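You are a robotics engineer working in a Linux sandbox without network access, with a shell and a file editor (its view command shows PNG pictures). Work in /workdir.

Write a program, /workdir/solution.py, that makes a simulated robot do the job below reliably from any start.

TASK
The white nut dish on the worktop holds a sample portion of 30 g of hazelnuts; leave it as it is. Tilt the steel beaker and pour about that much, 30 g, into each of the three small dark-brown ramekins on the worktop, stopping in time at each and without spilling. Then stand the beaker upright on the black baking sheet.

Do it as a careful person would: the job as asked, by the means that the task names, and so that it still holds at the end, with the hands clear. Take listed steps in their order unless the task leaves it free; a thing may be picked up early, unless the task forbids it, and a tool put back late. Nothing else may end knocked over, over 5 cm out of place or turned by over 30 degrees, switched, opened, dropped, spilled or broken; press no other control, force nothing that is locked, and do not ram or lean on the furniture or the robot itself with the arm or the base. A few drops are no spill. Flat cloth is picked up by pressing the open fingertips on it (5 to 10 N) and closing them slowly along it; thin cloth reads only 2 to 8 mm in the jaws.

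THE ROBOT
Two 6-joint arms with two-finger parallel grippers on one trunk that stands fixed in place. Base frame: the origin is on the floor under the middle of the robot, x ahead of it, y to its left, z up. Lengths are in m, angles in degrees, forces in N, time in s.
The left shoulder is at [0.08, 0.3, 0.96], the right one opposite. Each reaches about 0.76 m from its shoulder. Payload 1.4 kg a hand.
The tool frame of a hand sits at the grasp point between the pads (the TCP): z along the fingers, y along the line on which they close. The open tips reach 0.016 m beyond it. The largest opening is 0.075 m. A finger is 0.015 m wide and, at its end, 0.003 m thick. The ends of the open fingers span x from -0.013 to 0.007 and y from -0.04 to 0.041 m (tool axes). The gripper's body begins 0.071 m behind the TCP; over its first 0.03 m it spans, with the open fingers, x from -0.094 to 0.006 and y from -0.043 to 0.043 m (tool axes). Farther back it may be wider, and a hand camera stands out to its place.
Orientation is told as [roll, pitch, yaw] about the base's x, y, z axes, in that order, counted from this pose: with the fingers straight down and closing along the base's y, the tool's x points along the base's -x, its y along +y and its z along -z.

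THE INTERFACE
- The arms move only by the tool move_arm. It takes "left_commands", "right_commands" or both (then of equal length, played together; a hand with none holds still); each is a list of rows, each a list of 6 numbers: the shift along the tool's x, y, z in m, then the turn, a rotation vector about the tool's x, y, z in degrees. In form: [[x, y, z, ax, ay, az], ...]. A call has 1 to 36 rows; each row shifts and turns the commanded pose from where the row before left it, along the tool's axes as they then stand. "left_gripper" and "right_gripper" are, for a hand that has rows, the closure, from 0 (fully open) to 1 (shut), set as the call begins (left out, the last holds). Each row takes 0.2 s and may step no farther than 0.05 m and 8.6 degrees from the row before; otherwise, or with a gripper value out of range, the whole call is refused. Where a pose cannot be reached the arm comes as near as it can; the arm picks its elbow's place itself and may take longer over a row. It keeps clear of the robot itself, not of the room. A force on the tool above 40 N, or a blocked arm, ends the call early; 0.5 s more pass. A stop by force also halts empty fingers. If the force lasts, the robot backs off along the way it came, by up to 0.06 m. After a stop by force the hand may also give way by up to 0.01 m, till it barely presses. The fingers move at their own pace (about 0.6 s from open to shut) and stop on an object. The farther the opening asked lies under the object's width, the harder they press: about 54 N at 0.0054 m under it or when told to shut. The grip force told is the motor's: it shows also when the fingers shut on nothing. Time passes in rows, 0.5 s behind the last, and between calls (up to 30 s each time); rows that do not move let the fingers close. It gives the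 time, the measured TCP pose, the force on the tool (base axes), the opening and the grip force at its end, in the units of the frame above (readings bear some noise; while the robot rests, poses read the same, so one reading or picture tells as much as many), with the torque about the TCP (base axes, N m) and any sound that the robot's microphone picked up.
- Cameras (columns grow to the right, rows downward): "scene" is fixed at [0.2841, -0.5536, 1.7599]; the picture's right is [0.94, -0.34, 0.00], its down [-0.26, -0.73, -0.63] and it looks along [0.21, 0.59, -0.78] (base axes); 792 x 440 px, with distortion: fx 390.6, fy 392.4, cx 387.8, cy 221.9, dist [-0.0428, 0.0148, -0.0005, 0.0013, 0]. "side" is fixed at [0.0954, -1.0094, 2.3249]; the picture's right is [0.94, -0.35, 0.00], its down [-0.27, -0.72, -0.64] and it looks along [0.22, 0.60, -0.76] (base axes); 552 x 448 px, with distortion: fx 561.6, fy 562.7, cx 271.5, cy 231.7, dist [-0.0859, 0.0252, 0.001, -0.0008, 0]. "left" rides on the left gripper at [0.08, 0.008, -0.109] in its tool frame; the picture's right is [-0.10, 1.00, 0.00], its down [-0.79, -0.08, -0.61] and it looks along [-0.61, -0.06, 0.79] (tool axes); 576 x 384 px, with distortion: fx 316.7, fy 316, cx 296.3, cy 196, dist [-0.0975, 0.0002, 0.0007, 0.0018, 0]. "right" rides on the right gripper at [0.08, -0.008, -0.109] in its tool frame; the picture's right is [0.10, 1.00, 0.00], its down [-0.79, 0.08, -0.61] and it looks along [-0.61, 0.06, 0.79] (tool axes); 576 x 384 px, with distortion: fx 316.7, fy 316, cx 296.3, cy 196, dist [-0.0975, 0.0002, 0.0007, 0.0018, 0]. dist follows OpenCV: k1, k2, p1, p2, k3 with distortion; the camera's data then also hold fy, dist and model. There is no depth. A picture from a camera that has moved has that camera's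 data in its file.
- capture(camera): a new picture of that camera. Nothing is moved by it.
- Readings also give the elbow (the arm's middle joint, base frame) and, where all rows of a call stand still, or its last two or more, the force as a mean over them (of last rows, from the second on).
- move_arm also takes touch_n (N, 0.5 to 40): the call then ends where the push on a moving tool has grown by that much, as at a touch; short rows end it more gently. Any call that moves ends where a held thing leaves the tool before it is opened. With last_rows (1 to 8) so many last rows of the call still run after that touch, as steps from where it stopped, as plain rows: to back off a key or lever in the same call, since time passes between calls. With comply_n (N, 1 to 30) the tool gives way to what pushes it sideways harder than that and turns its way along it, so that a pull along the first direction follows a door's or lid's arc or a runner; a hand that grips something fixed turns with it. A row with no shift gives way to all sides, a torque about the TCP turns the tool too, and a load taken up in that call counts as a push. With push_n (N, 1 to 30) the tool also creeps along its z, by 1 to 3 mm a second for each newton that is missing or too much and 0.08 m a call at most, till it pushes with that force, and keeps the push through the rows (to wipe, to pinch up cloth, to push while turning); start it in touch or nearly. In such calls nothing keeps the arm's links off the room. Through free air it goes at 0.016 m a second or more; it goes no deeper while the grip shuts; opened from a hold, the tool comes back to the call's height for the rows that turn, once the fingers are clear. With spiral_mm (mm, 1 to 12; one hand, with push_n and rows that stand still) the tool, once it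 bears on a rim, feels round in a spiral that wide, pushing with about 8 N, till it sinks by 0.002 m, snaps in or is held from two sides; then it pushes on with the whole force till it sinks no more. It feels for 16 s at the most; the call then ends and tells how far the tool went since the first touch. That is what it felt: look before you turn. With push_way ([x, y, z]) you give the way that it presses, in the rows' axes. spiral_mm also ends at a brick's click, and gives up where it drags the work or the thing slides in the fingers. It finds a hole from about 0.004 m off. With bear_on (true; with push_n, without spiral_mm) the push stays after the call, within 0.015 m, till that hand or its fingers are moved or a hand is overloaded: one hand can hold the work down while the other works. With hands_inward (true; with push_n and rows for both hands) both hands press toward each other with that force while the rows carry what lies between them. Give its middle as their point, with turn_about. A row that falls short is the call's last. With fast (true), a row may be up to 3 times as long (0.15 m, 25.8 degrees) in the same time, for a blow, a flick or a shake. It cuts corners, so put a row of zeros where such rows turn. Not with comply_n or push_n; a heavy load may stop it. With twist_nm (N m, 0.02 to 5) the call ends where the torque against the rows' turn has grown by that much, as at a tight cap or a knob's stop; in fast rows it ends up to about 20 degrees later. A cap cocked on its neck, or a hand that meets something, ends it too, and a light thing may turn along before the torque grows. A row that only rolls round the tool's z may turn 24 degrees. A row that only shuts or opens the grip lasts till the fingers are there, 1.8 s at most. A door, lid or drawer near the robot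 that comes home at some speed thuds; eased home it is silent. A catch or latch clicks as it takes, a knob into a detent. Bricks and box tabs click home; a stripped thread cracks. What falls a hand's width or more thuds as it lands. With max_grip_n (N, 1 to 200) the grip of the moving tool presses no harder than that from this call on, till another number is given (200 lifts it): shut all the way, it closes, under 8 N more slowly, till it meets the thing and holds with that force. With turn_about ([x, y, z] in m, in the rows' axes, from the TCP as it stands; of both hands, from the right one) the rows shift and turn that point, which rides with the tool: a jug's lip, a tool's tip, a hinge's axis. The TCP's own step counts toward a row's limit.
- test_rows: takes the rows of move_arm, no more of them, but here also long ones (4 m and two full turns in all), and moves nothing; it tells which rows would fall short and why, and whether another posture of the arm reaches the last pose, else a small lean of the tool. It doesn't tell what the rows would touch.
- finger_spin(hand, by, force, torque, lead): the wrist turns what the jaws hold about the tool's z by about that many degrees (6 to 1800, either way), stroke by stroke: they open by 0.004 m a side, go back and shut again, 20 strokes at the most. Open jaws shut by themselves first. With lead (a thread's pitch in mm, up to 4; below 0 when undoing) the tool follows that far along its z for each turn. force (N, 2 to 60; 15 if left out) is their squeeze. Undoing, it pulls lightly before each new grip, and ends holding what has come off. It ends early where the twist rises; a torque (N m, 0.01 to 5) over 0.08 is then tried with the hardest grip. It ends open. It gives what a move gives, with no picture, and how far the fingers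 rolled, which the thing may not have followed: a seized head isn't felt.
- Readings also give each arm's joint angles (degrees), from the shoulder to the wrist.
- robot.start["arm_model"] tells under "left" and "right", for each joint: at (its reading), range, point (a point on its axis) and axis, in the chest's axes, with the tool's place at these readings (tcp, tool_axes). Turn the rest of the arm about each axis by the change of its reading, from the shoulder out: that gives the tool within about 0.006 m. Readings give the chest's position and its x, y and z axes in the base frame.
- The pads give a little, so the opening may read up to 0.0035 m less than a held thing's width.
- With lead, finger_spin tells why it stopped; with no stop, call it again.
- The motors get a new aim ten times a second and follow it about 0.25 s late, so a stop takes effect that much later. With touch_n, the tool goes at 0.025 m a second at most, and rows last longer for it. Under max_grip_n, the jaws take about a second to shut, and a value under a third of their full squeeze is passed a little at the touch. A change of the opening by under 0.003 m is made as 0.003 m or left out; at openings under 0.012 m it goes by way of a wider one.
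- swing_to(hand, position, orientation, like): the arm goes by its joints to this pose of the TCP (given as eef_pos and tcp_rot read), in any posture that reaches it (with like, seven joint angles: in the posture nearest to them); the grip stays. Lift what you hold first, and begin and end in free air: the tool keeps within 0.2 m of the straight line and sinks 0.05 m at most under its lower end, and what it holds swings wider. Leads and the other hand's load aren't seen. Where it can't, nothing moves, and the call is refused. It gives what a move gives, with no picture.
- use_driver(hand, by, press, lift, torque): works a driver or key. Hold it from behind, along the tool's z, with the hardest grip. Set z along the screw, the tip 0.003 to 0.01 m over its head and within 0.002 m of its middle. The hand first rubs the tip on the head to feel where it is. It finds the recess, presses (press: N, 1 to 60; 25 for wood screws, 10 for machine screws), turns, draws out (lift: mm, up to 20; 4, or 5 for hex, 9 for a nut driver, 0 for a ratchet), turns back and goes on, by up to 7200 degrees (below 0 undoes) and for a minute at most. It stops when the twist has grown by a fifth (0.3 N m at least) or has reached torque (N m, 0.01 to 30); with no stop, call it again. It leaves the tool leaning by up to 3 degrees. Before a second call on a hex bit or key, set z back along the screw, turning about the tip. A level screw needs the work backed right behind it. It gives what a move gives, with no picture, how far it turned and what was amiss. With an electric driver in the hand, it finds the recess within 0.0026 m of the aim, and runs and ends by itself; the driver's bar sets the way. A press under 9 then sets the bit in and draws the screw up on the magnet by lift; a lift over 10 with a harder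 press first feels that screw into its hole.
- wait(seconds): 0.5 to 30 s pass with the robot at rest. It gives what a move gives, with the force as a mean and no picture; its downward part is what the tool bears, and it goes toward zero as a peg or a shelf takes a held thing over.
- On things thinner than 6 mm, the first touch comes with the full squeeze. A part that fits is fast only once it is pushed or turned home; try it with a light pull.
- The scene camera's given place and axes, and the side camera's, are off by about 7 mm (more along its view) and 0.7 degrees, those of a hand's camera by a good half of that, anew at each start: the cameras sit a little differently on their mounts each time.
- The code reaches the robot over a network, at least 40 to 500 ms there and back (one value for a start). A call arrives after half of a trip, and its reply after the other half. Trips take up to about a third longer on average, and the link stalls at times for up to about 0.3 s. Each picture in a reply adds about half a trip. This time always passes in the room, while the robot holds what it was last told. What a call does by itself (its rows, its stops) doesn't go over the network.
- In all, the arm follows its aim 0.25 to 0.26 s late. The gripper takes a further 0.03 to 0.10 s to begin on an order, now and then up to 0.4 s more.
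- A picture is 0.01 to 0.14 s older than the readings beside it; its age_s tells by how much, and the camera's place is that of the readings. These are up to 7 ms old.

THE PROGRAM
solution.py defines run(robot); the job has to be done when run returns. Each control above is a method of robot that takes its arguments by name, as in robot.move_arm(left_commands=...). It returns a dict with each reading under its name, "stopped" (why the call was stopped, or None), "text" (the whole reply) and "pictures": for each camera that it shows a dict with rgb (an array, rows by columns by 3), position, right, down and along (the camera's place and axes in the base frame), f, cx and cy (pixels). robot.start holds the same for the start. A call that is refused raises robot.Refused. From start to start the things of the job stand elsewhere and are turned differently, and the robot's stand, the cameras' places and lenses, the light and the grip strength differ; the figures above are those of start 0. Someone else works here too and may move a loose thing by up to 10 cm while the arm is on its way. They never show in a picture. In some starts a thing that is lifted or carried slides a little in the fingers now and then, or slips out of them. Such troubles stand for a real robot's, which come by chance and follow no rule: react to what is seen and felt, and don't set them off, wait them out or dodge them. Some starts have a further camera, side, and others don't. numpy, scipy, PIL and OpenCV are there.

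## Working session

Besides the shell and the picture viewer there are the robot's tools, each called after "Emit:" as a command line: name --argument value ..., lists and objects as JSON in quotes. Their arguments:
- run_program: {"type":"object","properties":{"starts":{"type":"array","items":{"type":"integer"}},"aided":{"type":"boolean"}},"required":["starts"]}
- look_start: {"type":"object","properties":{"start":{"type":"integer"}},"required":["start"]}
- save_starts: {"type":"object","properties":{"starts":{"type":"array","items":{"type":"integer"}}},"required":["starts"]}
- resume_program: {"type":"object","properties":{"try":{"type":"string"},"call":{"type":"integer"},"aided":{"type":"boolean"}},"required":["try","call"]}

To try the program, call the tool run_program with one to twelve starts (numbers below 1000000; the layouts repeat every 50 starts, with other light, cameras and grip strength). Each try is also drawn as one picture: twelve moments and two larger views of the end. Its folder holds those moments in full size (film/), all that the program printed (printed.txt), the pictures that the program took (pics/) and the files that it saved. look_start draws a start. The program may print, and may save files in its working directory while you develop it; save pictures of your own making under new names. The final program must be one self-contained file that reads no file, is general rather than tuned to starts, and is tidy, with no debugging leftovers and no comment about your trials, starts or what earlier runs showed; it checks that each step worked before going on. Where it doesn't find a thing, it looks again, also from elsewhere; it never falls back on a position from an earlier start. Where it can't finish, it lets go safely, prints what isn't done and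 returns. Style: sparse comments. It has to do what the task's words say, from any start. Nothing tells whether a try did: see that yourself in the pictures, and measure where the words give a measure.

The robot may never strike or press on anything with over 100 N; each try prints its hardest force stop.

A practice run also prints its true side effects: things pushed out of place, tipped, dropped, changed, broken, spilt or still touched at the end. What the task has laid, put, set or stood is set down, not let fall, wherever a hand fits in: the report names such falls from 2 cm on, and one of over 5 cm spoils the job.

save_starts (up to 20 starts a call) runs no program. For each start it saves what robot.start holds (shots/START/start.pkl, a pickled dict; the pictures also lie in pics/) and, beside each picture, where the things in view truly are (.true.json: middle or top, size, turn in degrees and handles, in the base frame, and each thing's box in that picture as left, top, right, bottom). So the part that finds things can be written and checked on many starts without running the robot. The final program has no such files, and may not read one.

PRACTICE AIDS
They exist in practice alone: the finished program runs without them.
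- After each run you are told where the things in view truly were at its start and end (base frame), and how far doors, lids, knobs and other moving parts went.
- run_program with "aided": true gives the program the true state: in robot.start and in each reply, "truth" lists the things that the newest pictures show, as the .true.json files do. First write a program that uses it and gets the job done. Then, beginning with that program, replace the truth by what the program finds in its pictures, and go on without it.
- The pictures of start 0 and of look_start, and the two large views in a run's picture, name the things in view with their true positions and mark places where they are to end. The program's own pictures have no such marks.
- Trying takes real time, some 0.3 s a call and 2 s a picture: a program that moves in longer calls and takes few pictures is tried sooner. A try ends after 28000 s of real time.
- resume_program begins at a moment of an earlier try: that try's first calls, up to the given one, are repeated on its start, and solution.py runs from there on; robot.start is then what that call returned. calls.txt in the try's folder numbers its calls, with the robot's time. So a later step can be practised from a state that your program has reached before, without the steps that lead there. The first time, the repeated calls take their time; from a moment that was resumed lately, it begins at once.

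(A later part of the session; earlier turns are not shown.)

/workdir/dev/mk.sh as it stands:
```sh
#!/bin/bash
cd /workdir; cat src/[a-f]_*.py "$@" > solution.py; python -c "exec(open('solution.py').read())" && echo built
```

Emit:
run_program --starts '[40,90,91,92,93,94,95,96,97,98,99,101]' --aided true

```text
start 40: the program ran to its end; ended at 618 s after 279 calls; force stops 0; side effects: ramekin tipped; ramekin on the floor; ramekin broken; ramekin broken; spilled 89 ml or g; ramekin was pushed out of place; picture: runs/039_start40/film.png
truly, at the start (base frame, m): steel beaker middle [0.71, 0.003, 0.983], turned -156.0 degrees; ramekin middle [0.46, 0.104, 0.941], turned -100.0 degrees; ramekin middle [0.605, 0.279, 0.941], turned -16.0 degrees; ramekin middle [0.658, 0.127, 0.941], turned 57.0 degrees; small baking sheet middle [0.608, -0.209, 0.929], turned 170.0 degrees; bowl cupboard drawer middle [0.649, 0.3, 0.792], slid to 0.0 (shut 0.0, open 0.41); food box cupboard drawer middle [0.65, -0.215, 0.793], slid to 0.0 (shut 0.0, open 0.41)
truly, at the end (base frame, m): steel beaker middle [0.591, -0.205, 0.987], turned -70.0 degrees; ramekin middle [109.055, 8.554, -59.981], turned 0.0 degrees; ramekin middle [-0.046, 0.712, 0.021], turned 86.0 degrees; ramekin middle [111.054, 8.555, -59.98], turned 154.0 degrees; small baking sheet middle [0.608, -0.209, 0.929], turned 170.0 degrees; bowl cupboard drawer middle [0.649, 0.3, 0.792], slid to 0.0 (shut 0.0, open 0.41); nut dish middle [0.81, 0.13, 0.943], turned 0.0 degrees
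truly, parts that move: bowl cupboard drawer slides from 0 (shut) to 410 (open) mm: 0 at the start, 0 to 0 on the way, 0 at the end; food box cupboard drawer slides from 0 (shut) to 410 (open) mm: 0 at the start, 0 to 0 on the way, 0 at the end; switch turns from 0 (shut) to 14 (open) degrees: 0 at the start, 0 to 0 on the way, 0 at the end; lid turns from 0 (shut) to 82 (open) degrees: -0 at the start, -0 to -0 on the way, -0 at the end; front right hob knob turns from 0 (shut) to 240 (open) degrees: -0 at the start, -0 to -0 on the way, -0 at the end; back right hob knob turns from 0 (shut) to 240 (open) degrees: -0 at the start, -0 to -0 on the way, -0 at the end
R 0:0 L 2:27 0:25 L 1:28 0:29 R c228 t473 real 1506
weighing [29.1 27.9 27.2] 84.3

start 90: the program ran to its end; ended at 452 s after 230 calls; force stops 0; side effects: ramekin broken; ramekin broken; ramekin broken; spilled 88 ml or g; something was spilt; picture: runs/039_start90/film.png
truly, at the start (base frame, m): steel beaker middle [0.71, 0.003, 0.983], turned -156.0 degrees; ramekin middle [0.46, 0.104, 0.941], turned -100.0 degrees; ramekin middle [0.605, 0.279, 0.941], turned -16.0 degrees; ramekin middle [0.658, 0.127, 0.941], turned 57.0 degrees; small baking sheet middle [0.608, -0.209, 0.929], turned 170.0 degrees; bowl cupboard drawer middle [0.649, 0.3, 0.792], slid to 0.0 (shut 0.0, open 0.41); food box cupboard drawer middle [0.65, -0.215, 0.793], slid to 0.0 (shut 0.0, open 0.41)
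truly, at the end (base frame, m): steel beaker middle [0.595, -0.199, 0.987], turned -124.0 degrees; ramekin middle [109.054, 8.55, -59.979], turned 10.0 degrees; ramekin middle [110.054, 8.551, -59.979], turned 70.0 degrees; ramekin middle [111.054, 8.552, -59.98], turned 150.0 degrees; small baking sheet middle [0.608, -0.209, 0.929], turned 170.0 degrees; bowl cupboard drawer middle [0.649, 0.3, 0.792], slid to 0.0 (shut 0.0, open 0.41); nut dish middle [0.81, 0.13, 0.943], turned 0.0 degrees
truly, parts that move: bowl cupboard drawer slides from 0 (shut) to 410 (open) mm: 0 at the start, 0 to 0 on the way, 0 at the end; food box cupboard drawer slides from 0 (shut) to 410 (open) mm: 0 at the start, 0 to 0 on the way, 0 at the end; switch turns from 0 (shut) to 14 (open) degrees: 0 at the start, 0 to 0 on the way, 0 at the end; lid turns from 0 (shut) to 82 (open) degrees: -0 at the start, -0 to -0 on the way, -0 at the end; back right hob knob turns from 0 (shut) to 240 (open) degrees: -0 at the start, -0 to -0 on the way, -0 at the end; front right hob knob turns from 0 (shut) to 240 (open) degrees: -0 at the start, -0 to -0 on the way, -0 at the end; back left hob knob turns from 0 (shut) to 240 (open) degrees: -0 at the start, -0 to -0 on the way, -0 at the end
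R 0:30 L 2:31 1:27 R c182 t325 real 1148
weighing [30.  27.1 31.4] 88.5

start 91: the program ran to its end; ended at 672 s after 288 calls; force stops 0; side effects: ramekin broken; ramekin broken; spilled 60 ml or g; something was spilt; picture: runs/039_start91/film.png
truly, at the start (base frame, m): steel beaker middle [0.692, -0.036, 0.983], turned 41.0 degrees; ramekin middle [0.487, -0.004, 0.941], turned 2.0 degrees; ramekin middle [0.536, 0.237, 0.941], turned -35.0 degrees; ramekin middle [0.615, 0.117, 0.941], turned 4.0 degrees; small baking sheet middle [0.581, -0.267, 0.93], turned 14.0 degrees; bowl cupboard drawer middle [0.599, 0.35, 0.792], slid to 0.0 (shut 0.0, open 0.41); food box cupboard drawer middle [0.6, -0.165, 0.793], slid to 0.0 (shut 0.0, open 0.41)
truly, at the end (base frame, m): steel beaker middle [0.601, -0.272, 0.988], turned -31.0 degrees; ramekin middle [0.518, 0.032, 0.941], turned 11.0 degrees; ramekin middle [110.004, 8.6, -59.978], turned 95.0 degrees; ramekin middle [111.003, 8.601, -59.979], turned 126.0 degrees; small baking sheet middle [0.581, -0.267, 0.93], turned 14.0 degrees; nut dish middle [0.76, 0.18, 0.943], turned 0.0 degrees; bowl cupboard drawer middle [0.599, 0.35, 0.792], slid to 0.0 (shut 0.0, open 0.41); food box cupboard drawer middle [0.6, -0.165, 0.793], slid to 0.0 (shut 0.0, open 0.41)
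truly, parts that move: bowl cupboard drawer slides from 0 (shut) to 410 (open) mm: 0 at the start, 0 to 0 on the way, 0 at the end; food box cupboard drawer slides from 0 (shut) to 410 (open) mm: 0 at the start, 0 to 0 on the way, 0 at the end; switch turns from 0 (shut) to 14 (open) degrees: 0 at the start, 0 to 0 on the way, 0 at the end; lid turns from 0 (shut) to 82 (open) degrees: -0 at the start, -0 to -0 on the way, -0 at the end; front right hob knob turns from 0 (shut) to 240 (open) degrees: -0 at the start, -0 to -0 on the way, -0 at the end; back right hob knob turns from 0 (shut) to 240 (open) degrees: -0 at the start, -0 to -0 on the way, -0 at the end; back left hob knob turns from 0 (shut) to 240 (open) degrees: -0 at the start, -0 to -0 on the way, -0 at the end
R 1:28 L 2:34 0:11 L 0:29 R c249 t567 real 1905
weighing [28.6 28.  34. ] 90.6
scatter 1 the left arm was stopped: stopped in row 5 (left hand): the held thing left the tool; the commanded pose is now the measured one

start 92: the program ran to its end; ended at 644 s after 371 calls; force stops 0; side effects: none; picture: runs/039_start92/film.png
truly, at the start (base frame, m): steel beaker middle [0.687, -0.137, 0.983], turned -53.0 degrees; ramekin middle [0.464, -0.108, 0.941], turned -35.0 degrees; ramekin middle [0.434, 0.135, 0.941], turned -180.0 degrees; ramekin middle [0.583, 0.09, 0.941], turned -5.0 degrees; small baking sheet middle [0.615, -0.337, 0.93], turned -78.0 degrees; food box cupboard drawer middle [0.6, -0.265, 0.793], slid to 0.0 (shut 0.0, open 0.41); bowl cupboard drawer middle [0.599, 0.25, 0.792], slid to 0.0 (shut 0.0, open 0.41)
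truly, at the end (base frame, m): steel beaker middle [0.625, -0.323, 0.988], turned -52.0 degrees; ramekin middle [0.464, -0.108, 0.941], turned -35.0 degrees; ramekin middle [0.434, 0.135, 0.941], turned -180.0 degrees; ramekin middle [0.583, 0.09, 0.941], turned -5.0 degrees; small baking sheet middle [0.615, -0.337, 0.93], turned -78.0 degrees; front right hob knob middle [0.391, 0.66, 0.805], turned to -0.0 degrees (shut 0.0, open 240.0); food box cupboard drawer middle [0.6, -0.265, 0.793], slid to 0.0 (shut 0.0, open 0.41); bowl cupboard drawer middle [0.599, 0.25, 0.792], slid to 0.0 (shut 0.0, open 0.41)
truly, parts that move: food box cupboard drawer slides from 0 (shut) to 410 (open) mm: 0 at the start, 0 to 0 on the way, 0 at the end; bowl cupboard drawer slides from 0 (shut) to 410 (open) mm: 0 at the start, 0 to 0 on the way, 0 at the end; front right hob knob turns from 0 (shut) to 240 (open) degrees: -0 at the start, -0 to -0 on the way, -0 at the end; switch turns from 0 (shut) to 14 (open) degrees: 0 at the start, 0 to 0 on the way, 0 at the end; lid turns from 0 (shut) to 82 (open) degrees: -0 at the start, -0 to -0 on the way, -0 at the end
R 2:29 R 0:13 R 1:29 0:14 R 0:17 R R R 0:29 c371 t644 real 2345

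start 93: the program ran to its end; ended at 661 s after 380 calls; force stops 0; side effects: none; picture: runs/039_start93/film.png
truly, at the start (base frame, m): steel beaker middle [0.789, -0.048, 0.983], turned 152.0 degrees; ramekin middle [0.584, 0.136, 0.941], turned -74.0 degrees; ramekin middle [0.672, 0.299, 0.941], turned -1.0 degrees; ramekin middle [0.714, 0.152, 0.941], turned -93.0 degrees; small baking sheet middle [0.597, -0.246, 0.93], turned 157.0 degrees; bowl cupboard drawer middle [0.699, 0.35, 0.792], slid to 0.0 (shut 0.0, open 0.41); food box cupboard drawer middle [0.7, -0.165, 0.793], slid to 0.0 (shut 0.0, open 0.41)
truly, at the end (base frame, m): steel beaker middle [0.61, -0.228, 0.987], turned -156.0 degrees; ramekin middle [0.584, 0.136, 0.941], turned -74.0 degrees; ramekin middle [0.672, 0.299, 0.941], turned -1.0 degrees; ramekin middle [0.714, 0.152, 0.941], turned -93.0 degrees; small baking sheet middle [0.597, -0.246, 0.93], turned 156.0 degrees
truly, parts that move: bowl cupboard drawer slides from 0 (shut) to 410 (open) mm: 0 at the start, 0 to 0 on the way, 0 at the end; food box cupboard drawer slides from 0 (shut) to 410 (open) mm: 0 at the start, 0 to 0 on the way, 0 at the end; switch turns from 0 (shut) to 14 (open) degrees: 0 at the start, 0 to 0 on the way, 0 at the end; lid turns from 0 (shut) to 82 (open) degrees: -0 at the start, -0 to -0 on the way, -0 at the end
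R R L 2:22 L 1:11 L 0:32 L 1:30 2:26 L 2:28 R c380 t661 real 2397

start 94: the program ran to its end; ended at 445 s after 173 calls; force stops 0; side effects: ramekin tipped; ramekin on the floor; ramekin broken; ramekin broken; spilled 83 ml or g; ramekin was pushed out of place; picture: runs/039_start94/film.png
truly, at the start (base frame, m): steel beaker middle [0.638, -0.094, 0.983], turned 110.0 degrees; ramekin middle [0.482, 0.056, 0.941], turned -88.0 degrees; ramekin middle [0.45, 0.239, 0.941], turned -33.0 degrees; ramekin middle [0.628, 0.083, 0.941], turned -103.0 degrees; small baking sheet middle [0.519, -0.355, 0.93], turned 74.0 degrees; food box cupboard drawer middle [0.6, -0.265, 0.793], slid to 0.0 (shut 0.0, open 0.41); bowl cupboard drawer middle [0.599, 0.25, 0.792], slid to 0.0 (shut 0.0, open 0.41); front right hob knob middle [0.391, 0.66, 0.805], turned to -0.0 degrees (shut 0.0, open 240.0)
truly, at the end (base frame, m): steel beaker middle [0.526, -0.35, 0.988], turned 106.0 degrees; ramekin middle [-0.09, 0.561, 0.021], turned -110.0 degrees; ramekin middle [110.004, 8.502, -59.98], turned 77.0 degrees; ramekin middle [111.004, 8.504, -59.98], turned 12.0 degrees; small baking sheet middle [0.519, -0.355, 0.93], turned 74.0 degrees; bowl cupboard drawer middle [0.599, 0.25, 0.792], slid to 0.0 (shut 0.0, open 0.41); nut dish middle [0.76, 0.08, 0.943], turned 0.0 degrees; food box cupboard drawer middle [0.6, -0.265, 0.793], slid to 0.0 (shut 0.0, open 0.41)
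truly, parts that move: food box cupboard drawer slides from 0 (shut) to 410 (open) mm: 0 at the start, 0 to 0 on the way, 0 at the end; bowl cupboard drawer slides from 0 (shut) to 410 (open) mm: 0 at the start, 0 to 0 on the way, 0 at the end; front right hob knob turns from 0 (shut) to 240 (open) degrees: -0 at the start, -0 to -0 on the way, -0 at the end; switch turns from 0 (shut) to 14 (open) degrees: 0 at the start, 0 to 0 on the way, 0 at the end; lid turns from 0 (shut) to 82 (open) degrees: -0 at the start, -0 to -0 on the way, -0 at the end; back right hob knob turns from 0 (shut) to 240 (open) degrees: -0 at the start, -0 to -0 on the way, -0 at the end
R 2:30 0:31 1:32 c124 t299 real 1039
weighing [31.  32.3 29.8] 93.0

start 95: the program ran to its end; ended at 411 s after 199 calls; force stops 0; side effects: ramekin tipped; ramekin tipped; ramekin on the floor; ramekin on the floor; ramekin broken; spilled 84 ml or g; picture: runs/039_start95/film.png
truly, at the start (base frame, m): steel beaker middle [0.62, -0.171, 0.983], turned 145.0 degrees; ramekin middle [0.419, -0.045, 0.941], turned -159.0 degrees; ramekin middle [0.514, 0.196, 0.941], turned 72.0 degrees; ramekin middle [0.57, -0.026, 0.941], turned -7.0 degrees; small baking sheet middle [0.587, -0.355, 0.929], turned -174.0 degrees; food box cupboard drawer middle [0.6, -0.265, 0.793], slid to 0.0 (shut 0.0, open 0.41); bowl cupboard drawer middle [0.599, 0.25, 0.792], slid to 0.0 (shut 0.0, open 0.41)
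truly, at the end (base frame, m): steel beaker middle [0.608, -0.347, 0.987], turned 153.0 degrees; ramekin middle [-0.031, 0.746, 0.021], turned -101.0 degrees; ramekin middle [110.002, 8.501, -59.975], turned -173.0 degrees; ramekin middle [-0.108, 0.525, 0.031], turned 10.0 degrees; small baking sheet middle [0.587, -0.355, 0.929], turned -174.0 degrees; bowl cupboard drawer middle [0.599, 0.25, 0.792], slid to 0.0 (shut 0.0, open 0.41); nut dish middle [0.76, 0.08, 0.943], turned 0.0 degrees; food box cupboard drawer middle [0.6, -0.265, 0.793], slid to 0.0 (shut 0.0, open 0.41)
truly, parts that move: food box cupboard drawer slides from 0 (shut) to 410 (open) mm: 0 at the start, 0 to 0 on the way, 0 at the end; bowl cupboard drawer slides from 0 (shut) to 410 (open) mm: 0 at the start, 0 to 0 on the way, 0 at the end; lid turns from 0 (shut) to 82 (open) degrees: -0 at the start, -0 to -0 on the way, -0 at the end; switch turns from 0 (shut) to 14 (open) degrees: 0 at the start, 0 to 0 on the way, 0 at the end; front right hob knob turns from 0 (shut) to 240 (open) degrees: -0 at the start, -0 to -0 on the way, -0 at the end; back right hob knob turns from 0 (shut) to 240 (open) degrees: -0 at the start, -0 to -0 on the way, -0 at the end
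R 0:29 2:28 1:27 c148 t283 real 1052
weighing [28.8 27.4 27.9] 84.1

start 96: the program ran to its end; ended at 404 s after 172 calls; force stops 0; side effects: ramekin broken; ramekin broken; spilled 81 ml or g; ramekin was pushed out of place; ramekin was dropped, not set down; something was spilt; picture: runs/039_start96/film.png
truly, at the start (base frame, m): steel beaker middle [0.559, -0.177, 0.983], turned 114.0 degrees; ramekin middle [0.484, -0.009, 0.941], turned -129.0 degrees; ramekin middle [0.53, 0.204, 0.941], turned 36.0 degrees; ramekin middle [0.61, 0.03, 0.941], turned -174.0 degrees; small baking sheet middle [0.638, -0.387, 0.93], turned -176.0 degrees; bowl cupboard drawer middle [0.599, 0.25, 0.792], slid to 0.0 (shut 0.0, open 0.41); food box cupboard drawer middle [0.6, -0.265, 0.793], slid to 0.0 (shut 0.0, open 0.41); back right hob knob middle [0.391, 0.735, 0.805], turned to -0.0 degrees (shut 0.0, open 240.0)
truly, at the end (base frame, m): steel beaker middle [0.649, -0.394, 0.988], turned 103.0 degrees; ramekin middle [109.004, 8.502, -59.978], turned 2.0 degrees; ramekin middle [110.005, 8.503, -59.979], turned 143.0 degrees; ramekin middle [-0.049, 0.716, 0.021], turned 156.0 degrees; small baking sheet middle [0.638, -0.387, 0.93], turned -176.0 degrees; bowl cupboard drawer middle [0.599, 0.25, 0.792], slid to 0.0 (shut 0.0, open 0.41); nut dish middle [0.76, 0.08, 0.943], turned 0.0 degrees; food box cupboard drawer middle [0.6, -0.265, 0.793], slid to 0.0 (shut 0.0, open 0.41)
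truly, parts that move: bowl cupboard drawer slides from 0 (shut) to 410 (open) mm: 0 at the start, 0 to 0 on the way, 0 at the end; food box cupboard drawer slides from 0 (shut) to 410 (open) mm: 0 at the start, 0 to 0 on the way, 0 at the end; back right hob knob turns from 0 (shut) to 240 (open) degrees: -0 at the start, -0 to -0 on the way, -0 at the end; front right hob knob turns from 0 (shut) to 240 (open) degrees: -0 at the start, -0 to -0 on the way, -0 at the end; lid turns from 0 (shut) to 82 (open) degrees: -0 at the start, -0 to -0 on the way, -0 at the end; switch turns from 0 (shut) to 14 (open) degrees: 0 at the start, 0 to 0 on the way, 0 at the end; back left hob knob turns from 0 (shut) to 240 (open) degrees: -0 at the start, -0 to -0 on the way, -0 at the end; front left hob knob turns from 0 (shut) to 240 (open) degrees: -0 at the start, -0 to -0 on the way, -0 at the end
R 2:33 1:27 0:27 c122 t266 real 958
weighing [27.1 27.2 32.6] 86.8

start 97: the program ran to its end; ended at 573 s after 309 calls; force stops 0; side effects: ramekin tipped; ramekin tipped; ramekin on the floor; ramekin on the floor; ramekin broken; spilled 96 ml or g; picture: runs/039_start97/film.png
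truly, at the start (base frame, m): steel beaker middle [0.66, -0.008, 0.983], turned -101.0 degrees; ramekin middle [0.501, 0.013, 0.941], turned -103.0 degrees; ramekin middle [0.448, 0.216, 0.941], turned 132.0 degrees; ramekin middle [0.62, 0.12, 0.941], turned 0.0 degrees; small baking sheet middle [0.51, -0.217, 0.929], turned 99.0 degrees; bowl cupboard drawer middle [0.599, 0.3, 0.792], slid to 0.0 (shut 0.0, open 0.41); food box cupboard drawer middle [0.6, -0.215, 0.793], slid to 0.0 (shut 0.0, open 0.41)
truly, at the end (base frame, m): steel beaker middle [0.523, -0.216, 0.987], turned -101.0 degrees; ramekin middle [-0.15, 0.814, 0.021], turned 105.0 degrees; ramekin middle [110.004, 8.551, -59.979], turned -112.0 degrees; ramekin middle [0.029, 0.71, 0.021], turned 141.0 degrees; small baking sheet middle [0.51, -0.217, 0.929], turned 99.0 degrees; bowl cupboard drawer middle [0.599, 0.3, 0.792], slid to 0.0 (shut 0.0, open 0.41); nut dish middle [0.76, 0.13, 0.943], turned 0.0 degrees; food box cupboard drawer middle [0.6, -0.215, 0.793], slid to 0.0 (shut 0.0, open 0.41)
truly, parts that move: bowl cupboard drawer slides from 0 (shut) to 410 (open) mm: 0 at the start, 0 to 0 on the way, 0 at the end; food box cupboard drawer slides from 0 (shut) to 410 (open) mm: 0 at the start, 0 to 0 on the way, 0 at the end; front right hob knob turns from 0 (shut) to 240 (open) degrees: -0 at the start, -0 to -0 on the way, -0 at the end; lid turns from 0 (shut) to 82 (open) degrees: -0 at the start, -0 to -0 on the way, -0 at the end; switch turns from 0 (shut) to 14 (open) degrees: 0 at the start, 0 to 0 on the way, 0 at the end; back right hob knob turns from 0 (shut) to 240 (open) degrees: -0 at the start, -0 to -0 on the way, -0 at the end; front left hob knob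 turns from 0 (shut) to 240 (open) degrees: -0 at the start, -0 to -0 on the way, -0 at the end
R 2:9 R 0:29 R R 1:29 2:13 R 2:33 c262 t449 real 1489
weighing [28.6 29.2 33.2] 90.9

start 98: the program ran to its end; ended at 557 s after 298 calls; force stops 0; side effects: ramekin broken; spilled 24 ml or g; ramekin was pushed out of place; ramekin was pushed out of place; something was spilt; picture: runs/039_start98/film.png
truly, at the start (base frame, m): steel beaker middle [0.6, -0.093, 0.983], turned -91.0 degrees; ramekin middle [0.44, 0.073, 0.941], turned -99.0 degrees; ramekin middle [0.505, 0.294, 0.941], turned -72.0 degrees; ramekin middle [0.564, 0.104, 0.941], turned -15.0 degrees; small baking sheet middle [0.534, -0.257, 0.929], turned 173.0 degrees; bowl cupboard drawer middle [0.549, 0.3, 0.792], slid to 0.0 (shut 0.0, open 0.41); nut dish middle [0.71, 0.13, 0.943], turned 0.0 degrees
truly, at the end (base frame, m): steel beaker middle [0.536, -0.253, 0.987], turned -109.0 degrees; ramekin middle [0.479, 0.137, 0.941], turned -84.0 degrees; ramekin middle [0.515, 0.346, 0.941], turned -68.0 degrees; ramekin middle [110.954, 8.552, -59.98], turned 92.0 degrees; small baking sheet middle [0.534, -0.257, 0.929], turned 173.0 degrees; nut dish middle [0.71, 0.13, 0.943], turned 0.0 degrees; bowl cupboard drawer middle [0.549, 0.3, 0.792], slid to 0.0 (shut 0.0, open 0.41); food box cupboard drawer middle [0.55, -0.215, 0.793], slid to 0.0 (shut 0.0, open 0.41)
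truly, parts that move: bowl cupboard drawer slides from 0 (shut) to 410 (open) mm: 0 at the start, 0 to 0 on the way, 0 at the end; front right hob knob turns from 0 (shut) to 240 (open) degrees: -0 at the start, -0 to -0 on the way, -0 at the end; food box cupboard drawer slides from 0 (shut) to 410 (open) mm: 0 at the start, 0 to 0 on the way, 0 at the end; switch turns from 0 (shut) to 14 (open) degrees: 0 at the start, 0 to 0 on the way, 0 at the end; lid turns from 0 (shut) to 82 (open) degrees: -0 at the start, -0 to -0 on the way, -0 at the end; lid turns from 0 (shut) to 82 (open) degrees: -0 at the start, -0 to -0 on the way, -0 at the end
L 2:8 L 1:29 R 0:16 R 2:28 R 0:29 c261 t477 real 1622
weighing [29.5 29.2 28.2] 86.8
scatter 0 the left arm was stopped: stopped in row 7 (left hand): the held thing left the tool; the commanded pose is now the measured one
scatter 1 the left arm was stopped: stopped in row 6 (left hand): the held thing left the tool; the commanded pose is now the measured one

start 99: the program ran to its end; ended at 537 s after 251 calls; force stops 0; side effects: ramekin tipped; ramekin on the floor; ramekin broken; ramekin broken; spilled 82 ml or g; ramekin was pushed out of place; picture: runs/039_start99/film.png
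truly, at the start (base frame, m): steel beaker middle [0.676, -0.105, 0.983], turned -178.0 degrees; ramekin middle [0.542, -0.047, 0.941], turned 165.0 degrees; ramekin middle [0.484, 0.186, 0.941], turned 144.0 degrees; ramekin middle [0.676, 0.025, 0.941], turned 88.0 degrees; small baking sheet middle [0.697, -0.325, 0.929], turned 91.0 degrees; food box cupboard drawer middle [0.65, -0.265, 0.793], slid to 0.0 (shut 0.0, open 0.41); bowl cupboard drawer middle [0.649, 0.25, 0.792], slid to 0.0 (shut 0.0, open 0.41)
truly, at the end (base frame, m): steel beaker middle [0.709, -0.329, 0.987], turned 157.0 degrees; ramekin middle [109.058, 8.502, -59.981], turned -103.0 degrees; ramekin middle [110.055, 8.5, -59.98], turned -125.0 degrees; ramekin middle [-0.177, 0.64, 0.021], turned 60.0 degrees; small baking sheet middle [0.697, -0.325, 0.929], turned 91.0 degrees; bowl cupboard drawer middle [0.649, 0.25, 0.792], slid to 0.0 (shut 0.0, open 0.41); nut dish middle [0.81, 0.08, 0.943], turned 0.0 degrees
truly, parts that move: food box cupboard drawer slides from 0 (shut) to 410 (open) mm: 0 at the start, 0 to 0 on the way, 0 at the end; bowl cupboard drawer slides from 0 (shut) to 410 (open) mm: 0 at the start, 0 to 0 on the way, 0 at the end; front right hob knob turns from 0 (shut) to 240 (open) degrees: -0 at the start, -0 to -0 on the way, -0 at the end; switch turns from 0 (shut) to 14 (open) degrees: 0 at the start, 0 to 0 on the way, 0 at the end; lid turns from 0 (shut) to 82 (open) degrees: -0 at the start, -0 to -0 on the way, -0 at the end; lid turns from 0 (shut) to 82 (open) degrees: -0 at the start, -0 to -0 on the way, -0 at the end; back right hob knob turns from 0 (shut) to 240 (open) degrees: -0 at the start, -0 to -0 on the way, -0 at the end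; back left hob knob turns from 0 (shut) to 240 (open) degrees: -0 at the start, -0 to -0 on the way, -0 at the end
R 2:30 R R 0:31 R 1:30 c198 t396 real 1278
weighing [31.5 29.7 29.6] 90.8

start 101: the program ran to its end; ended at 578 s after 296 calls; force stops 0; side effects: ramekin broken; ramekin broken; ramekin broken; spilled 94 ml or g; something was spilt; picture: runs/039_start101/film.png
truly, at the start (base frame, m): steel beaker middle [0.709, -0.105, 0.983], turned 147.0 degrees; ramekin middle [0.484, 0.067, 0.941], turned 107.0 degrees; ramekin middle [0.643, 0.257, 0.941], turned -47.0 degrees; ramekin middle [0.674, 0.101, 0.941], turned 160.0 degrees; small baking sheet middle [0.611, -0.32, 0.93], turned 88.0 degrees; bowl cupboard drawer middle [0.649, 0.3, 0.792], slid to 0.0 (shut 0.0, open 0.41); food box cupboard drawer middle [0.65, -0.215, 0.793], slid to 0.0 (shut 0.0, open 0.41)
truly, at the end (base frame, m): steel beaker middle [0.633, -0.323, 0.988], turned 137.0 degrees; ramekin middle [109.069, 8.557, -59.998], turned -79.0 degrees; ramekin middle [110.054, 8.549, -59.976], turned 44.0 degrees; ramekin middle [111.052, 8.552, -59.979], turned -98.0 degrees; small baking sheet middle [0.611, -0.32, 0.93], turned 88.0 degrees; bowl cupboard drawer middle [0.649, 0.3, 0.792], slid to 0.0 (shut 0.0, open 0.41); nut dish middle [0.81, 0.13, 0.943], turned 0.0 degrees
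truly, parts that move: bowl cupboard drawer slides from 0 (shut) to 410 (open) mm: 0 at the start, 0 to 0 on the way, 0 at the end; food box cupboard drawer slides from 0 (shut) to 410 (open) mm: 0 at the start, 0 to 0 on the way, 0 at the end; switch turns from 0 (shut) to 14 (open) degrees: 0 at the start, 0 to 0 on the way, 0 at the end; lid turns from 0 (shut) to 82 (open) degrees: -0 at the start, -0 to -0 on the way, -0 at the end; front right hob knob turns from 0 (shut) to 240 (open) degrees: -0 at the start, -0 to -0 on the way, -0 at the end; back right hob knob turns from 0 (shut) to 240 (open) degrees: -0 at the start, -0 to -0 on the way, -0 at the end; back left hob knob turns from 0 (shut) to 240 (open) degrees: -0 at the start, -0 to -0 on the way, -0 at the end
R 0:21 L 2:30 0:30 1:24 L 1:30 R c245 t450 real 1523
weighing [30.  30.  30.1] 90.1
```

```bash
cd /workdir && dev/mk.sh && wc solution.py && diff -rq src old/src_039; timeout 500 python -u dev/smoke.py 029_start33 60 2>&1 | tail -15
```

```text
built
 1579  8017 94121 solution.py
Looking again: the beaker is not seen standing where it was put.
Looking again: the beaker is not where it was seen.
smoke: enough
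```

```bash
cd /workdir && ls src dev old && wc src/*.py && cat dev/mk.sh
```

```text
dev:
arm0.py
base.py
bk.py
bk2.py
bk3.py
bk4.py
bv.py
cache.py
cam.py
clear.py
cover.py
crude.py
ctl0.py
disc1.py
disc_b.pkl
disc_r.pkl
dump.py
e1.py
e10.py
e2.py
e3.py
e4.py
e5.py
e6.py
e7.py
e7base.py
e8.py
e9.py
elev.py
f1.py
far.pkl
far5.py
farall.py
farst.py
fing.py
foot.py
fs1.pkl
fs1.py
fs2.py
fs3.pkl
fs3.py
g1.py
g2.py
g3.py
g4.py
g5.py
geo.py
gripof.py
gseq.py
h1.py
h2.py
h3.py
hook.py
kin.py
labels.py
lay.py
lib.py
lib0.py
loose.py
mk.sh
mont.py
moved.py
moved2.py
mv.py
mv1.py
mv2.py
mv3.py
near.py
nuts.py
nuts2.py
ov.py
ov0.png
ov1.png
ov2.png
ov2.py
ov3.png
ov4.png
ov5.png
ov6.png
p1.py
p2.py
p3.py
p4.py
p5.py
p6.py
pics.py
places.pkl
r1.py
rim1.py
rim2.py
rim3.py
rimcases.pkl
s1.py
s10.py
s2.py
s3.py
s4.py
scatter.py
seq.py
seq2.py
sh1.py
smoke.py
sq.py
st.py
t1.py
t2.py
t3.py
t4.py
t5.py
t6.py
t7.py
t8.py
tr.pkl
tr.py
trp.py
v1.py
w1.py
w2.py
w3.py
w4.py
wide.py
x1.py
x2.py
x3.py
z.png
z.py
z1.py

old:
solution_038.py
src_020
src_023
src_028
src_030
src_033
src_035
src_038
src_039

src:
a_kin.py
b_arm.py
c_pic.py
d_disc.py
d_far.py
d_heap.py
d_side.py
e_plan.py
f_hand.py
f_job.py
f_zz_weights.py
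  134   745  5132 src/a_kin.py
   97   452  4517 src/b_arm.py
   35   204  1462 src/c_pic.py
   87   565  4610 src/d_disc.py
  100   725  5557 src/d_far.py
   39   292  2385 src/d_heap.py
   63   513  3888 src/d_side.py
  212  1291  9982 src/e_plan.py
  299  1701 14822 src/f_hand.py
  249  1217 11387 src/f_job.py
  264   312 30379 src/f_zz_weights.py
 1579  8017 94121 total
#!/bin/bash
cd /workdir; cat src/[a-f]_*.py "$@" > solution.py; python -c "exec(open('solution.py').read())" && echo built
```

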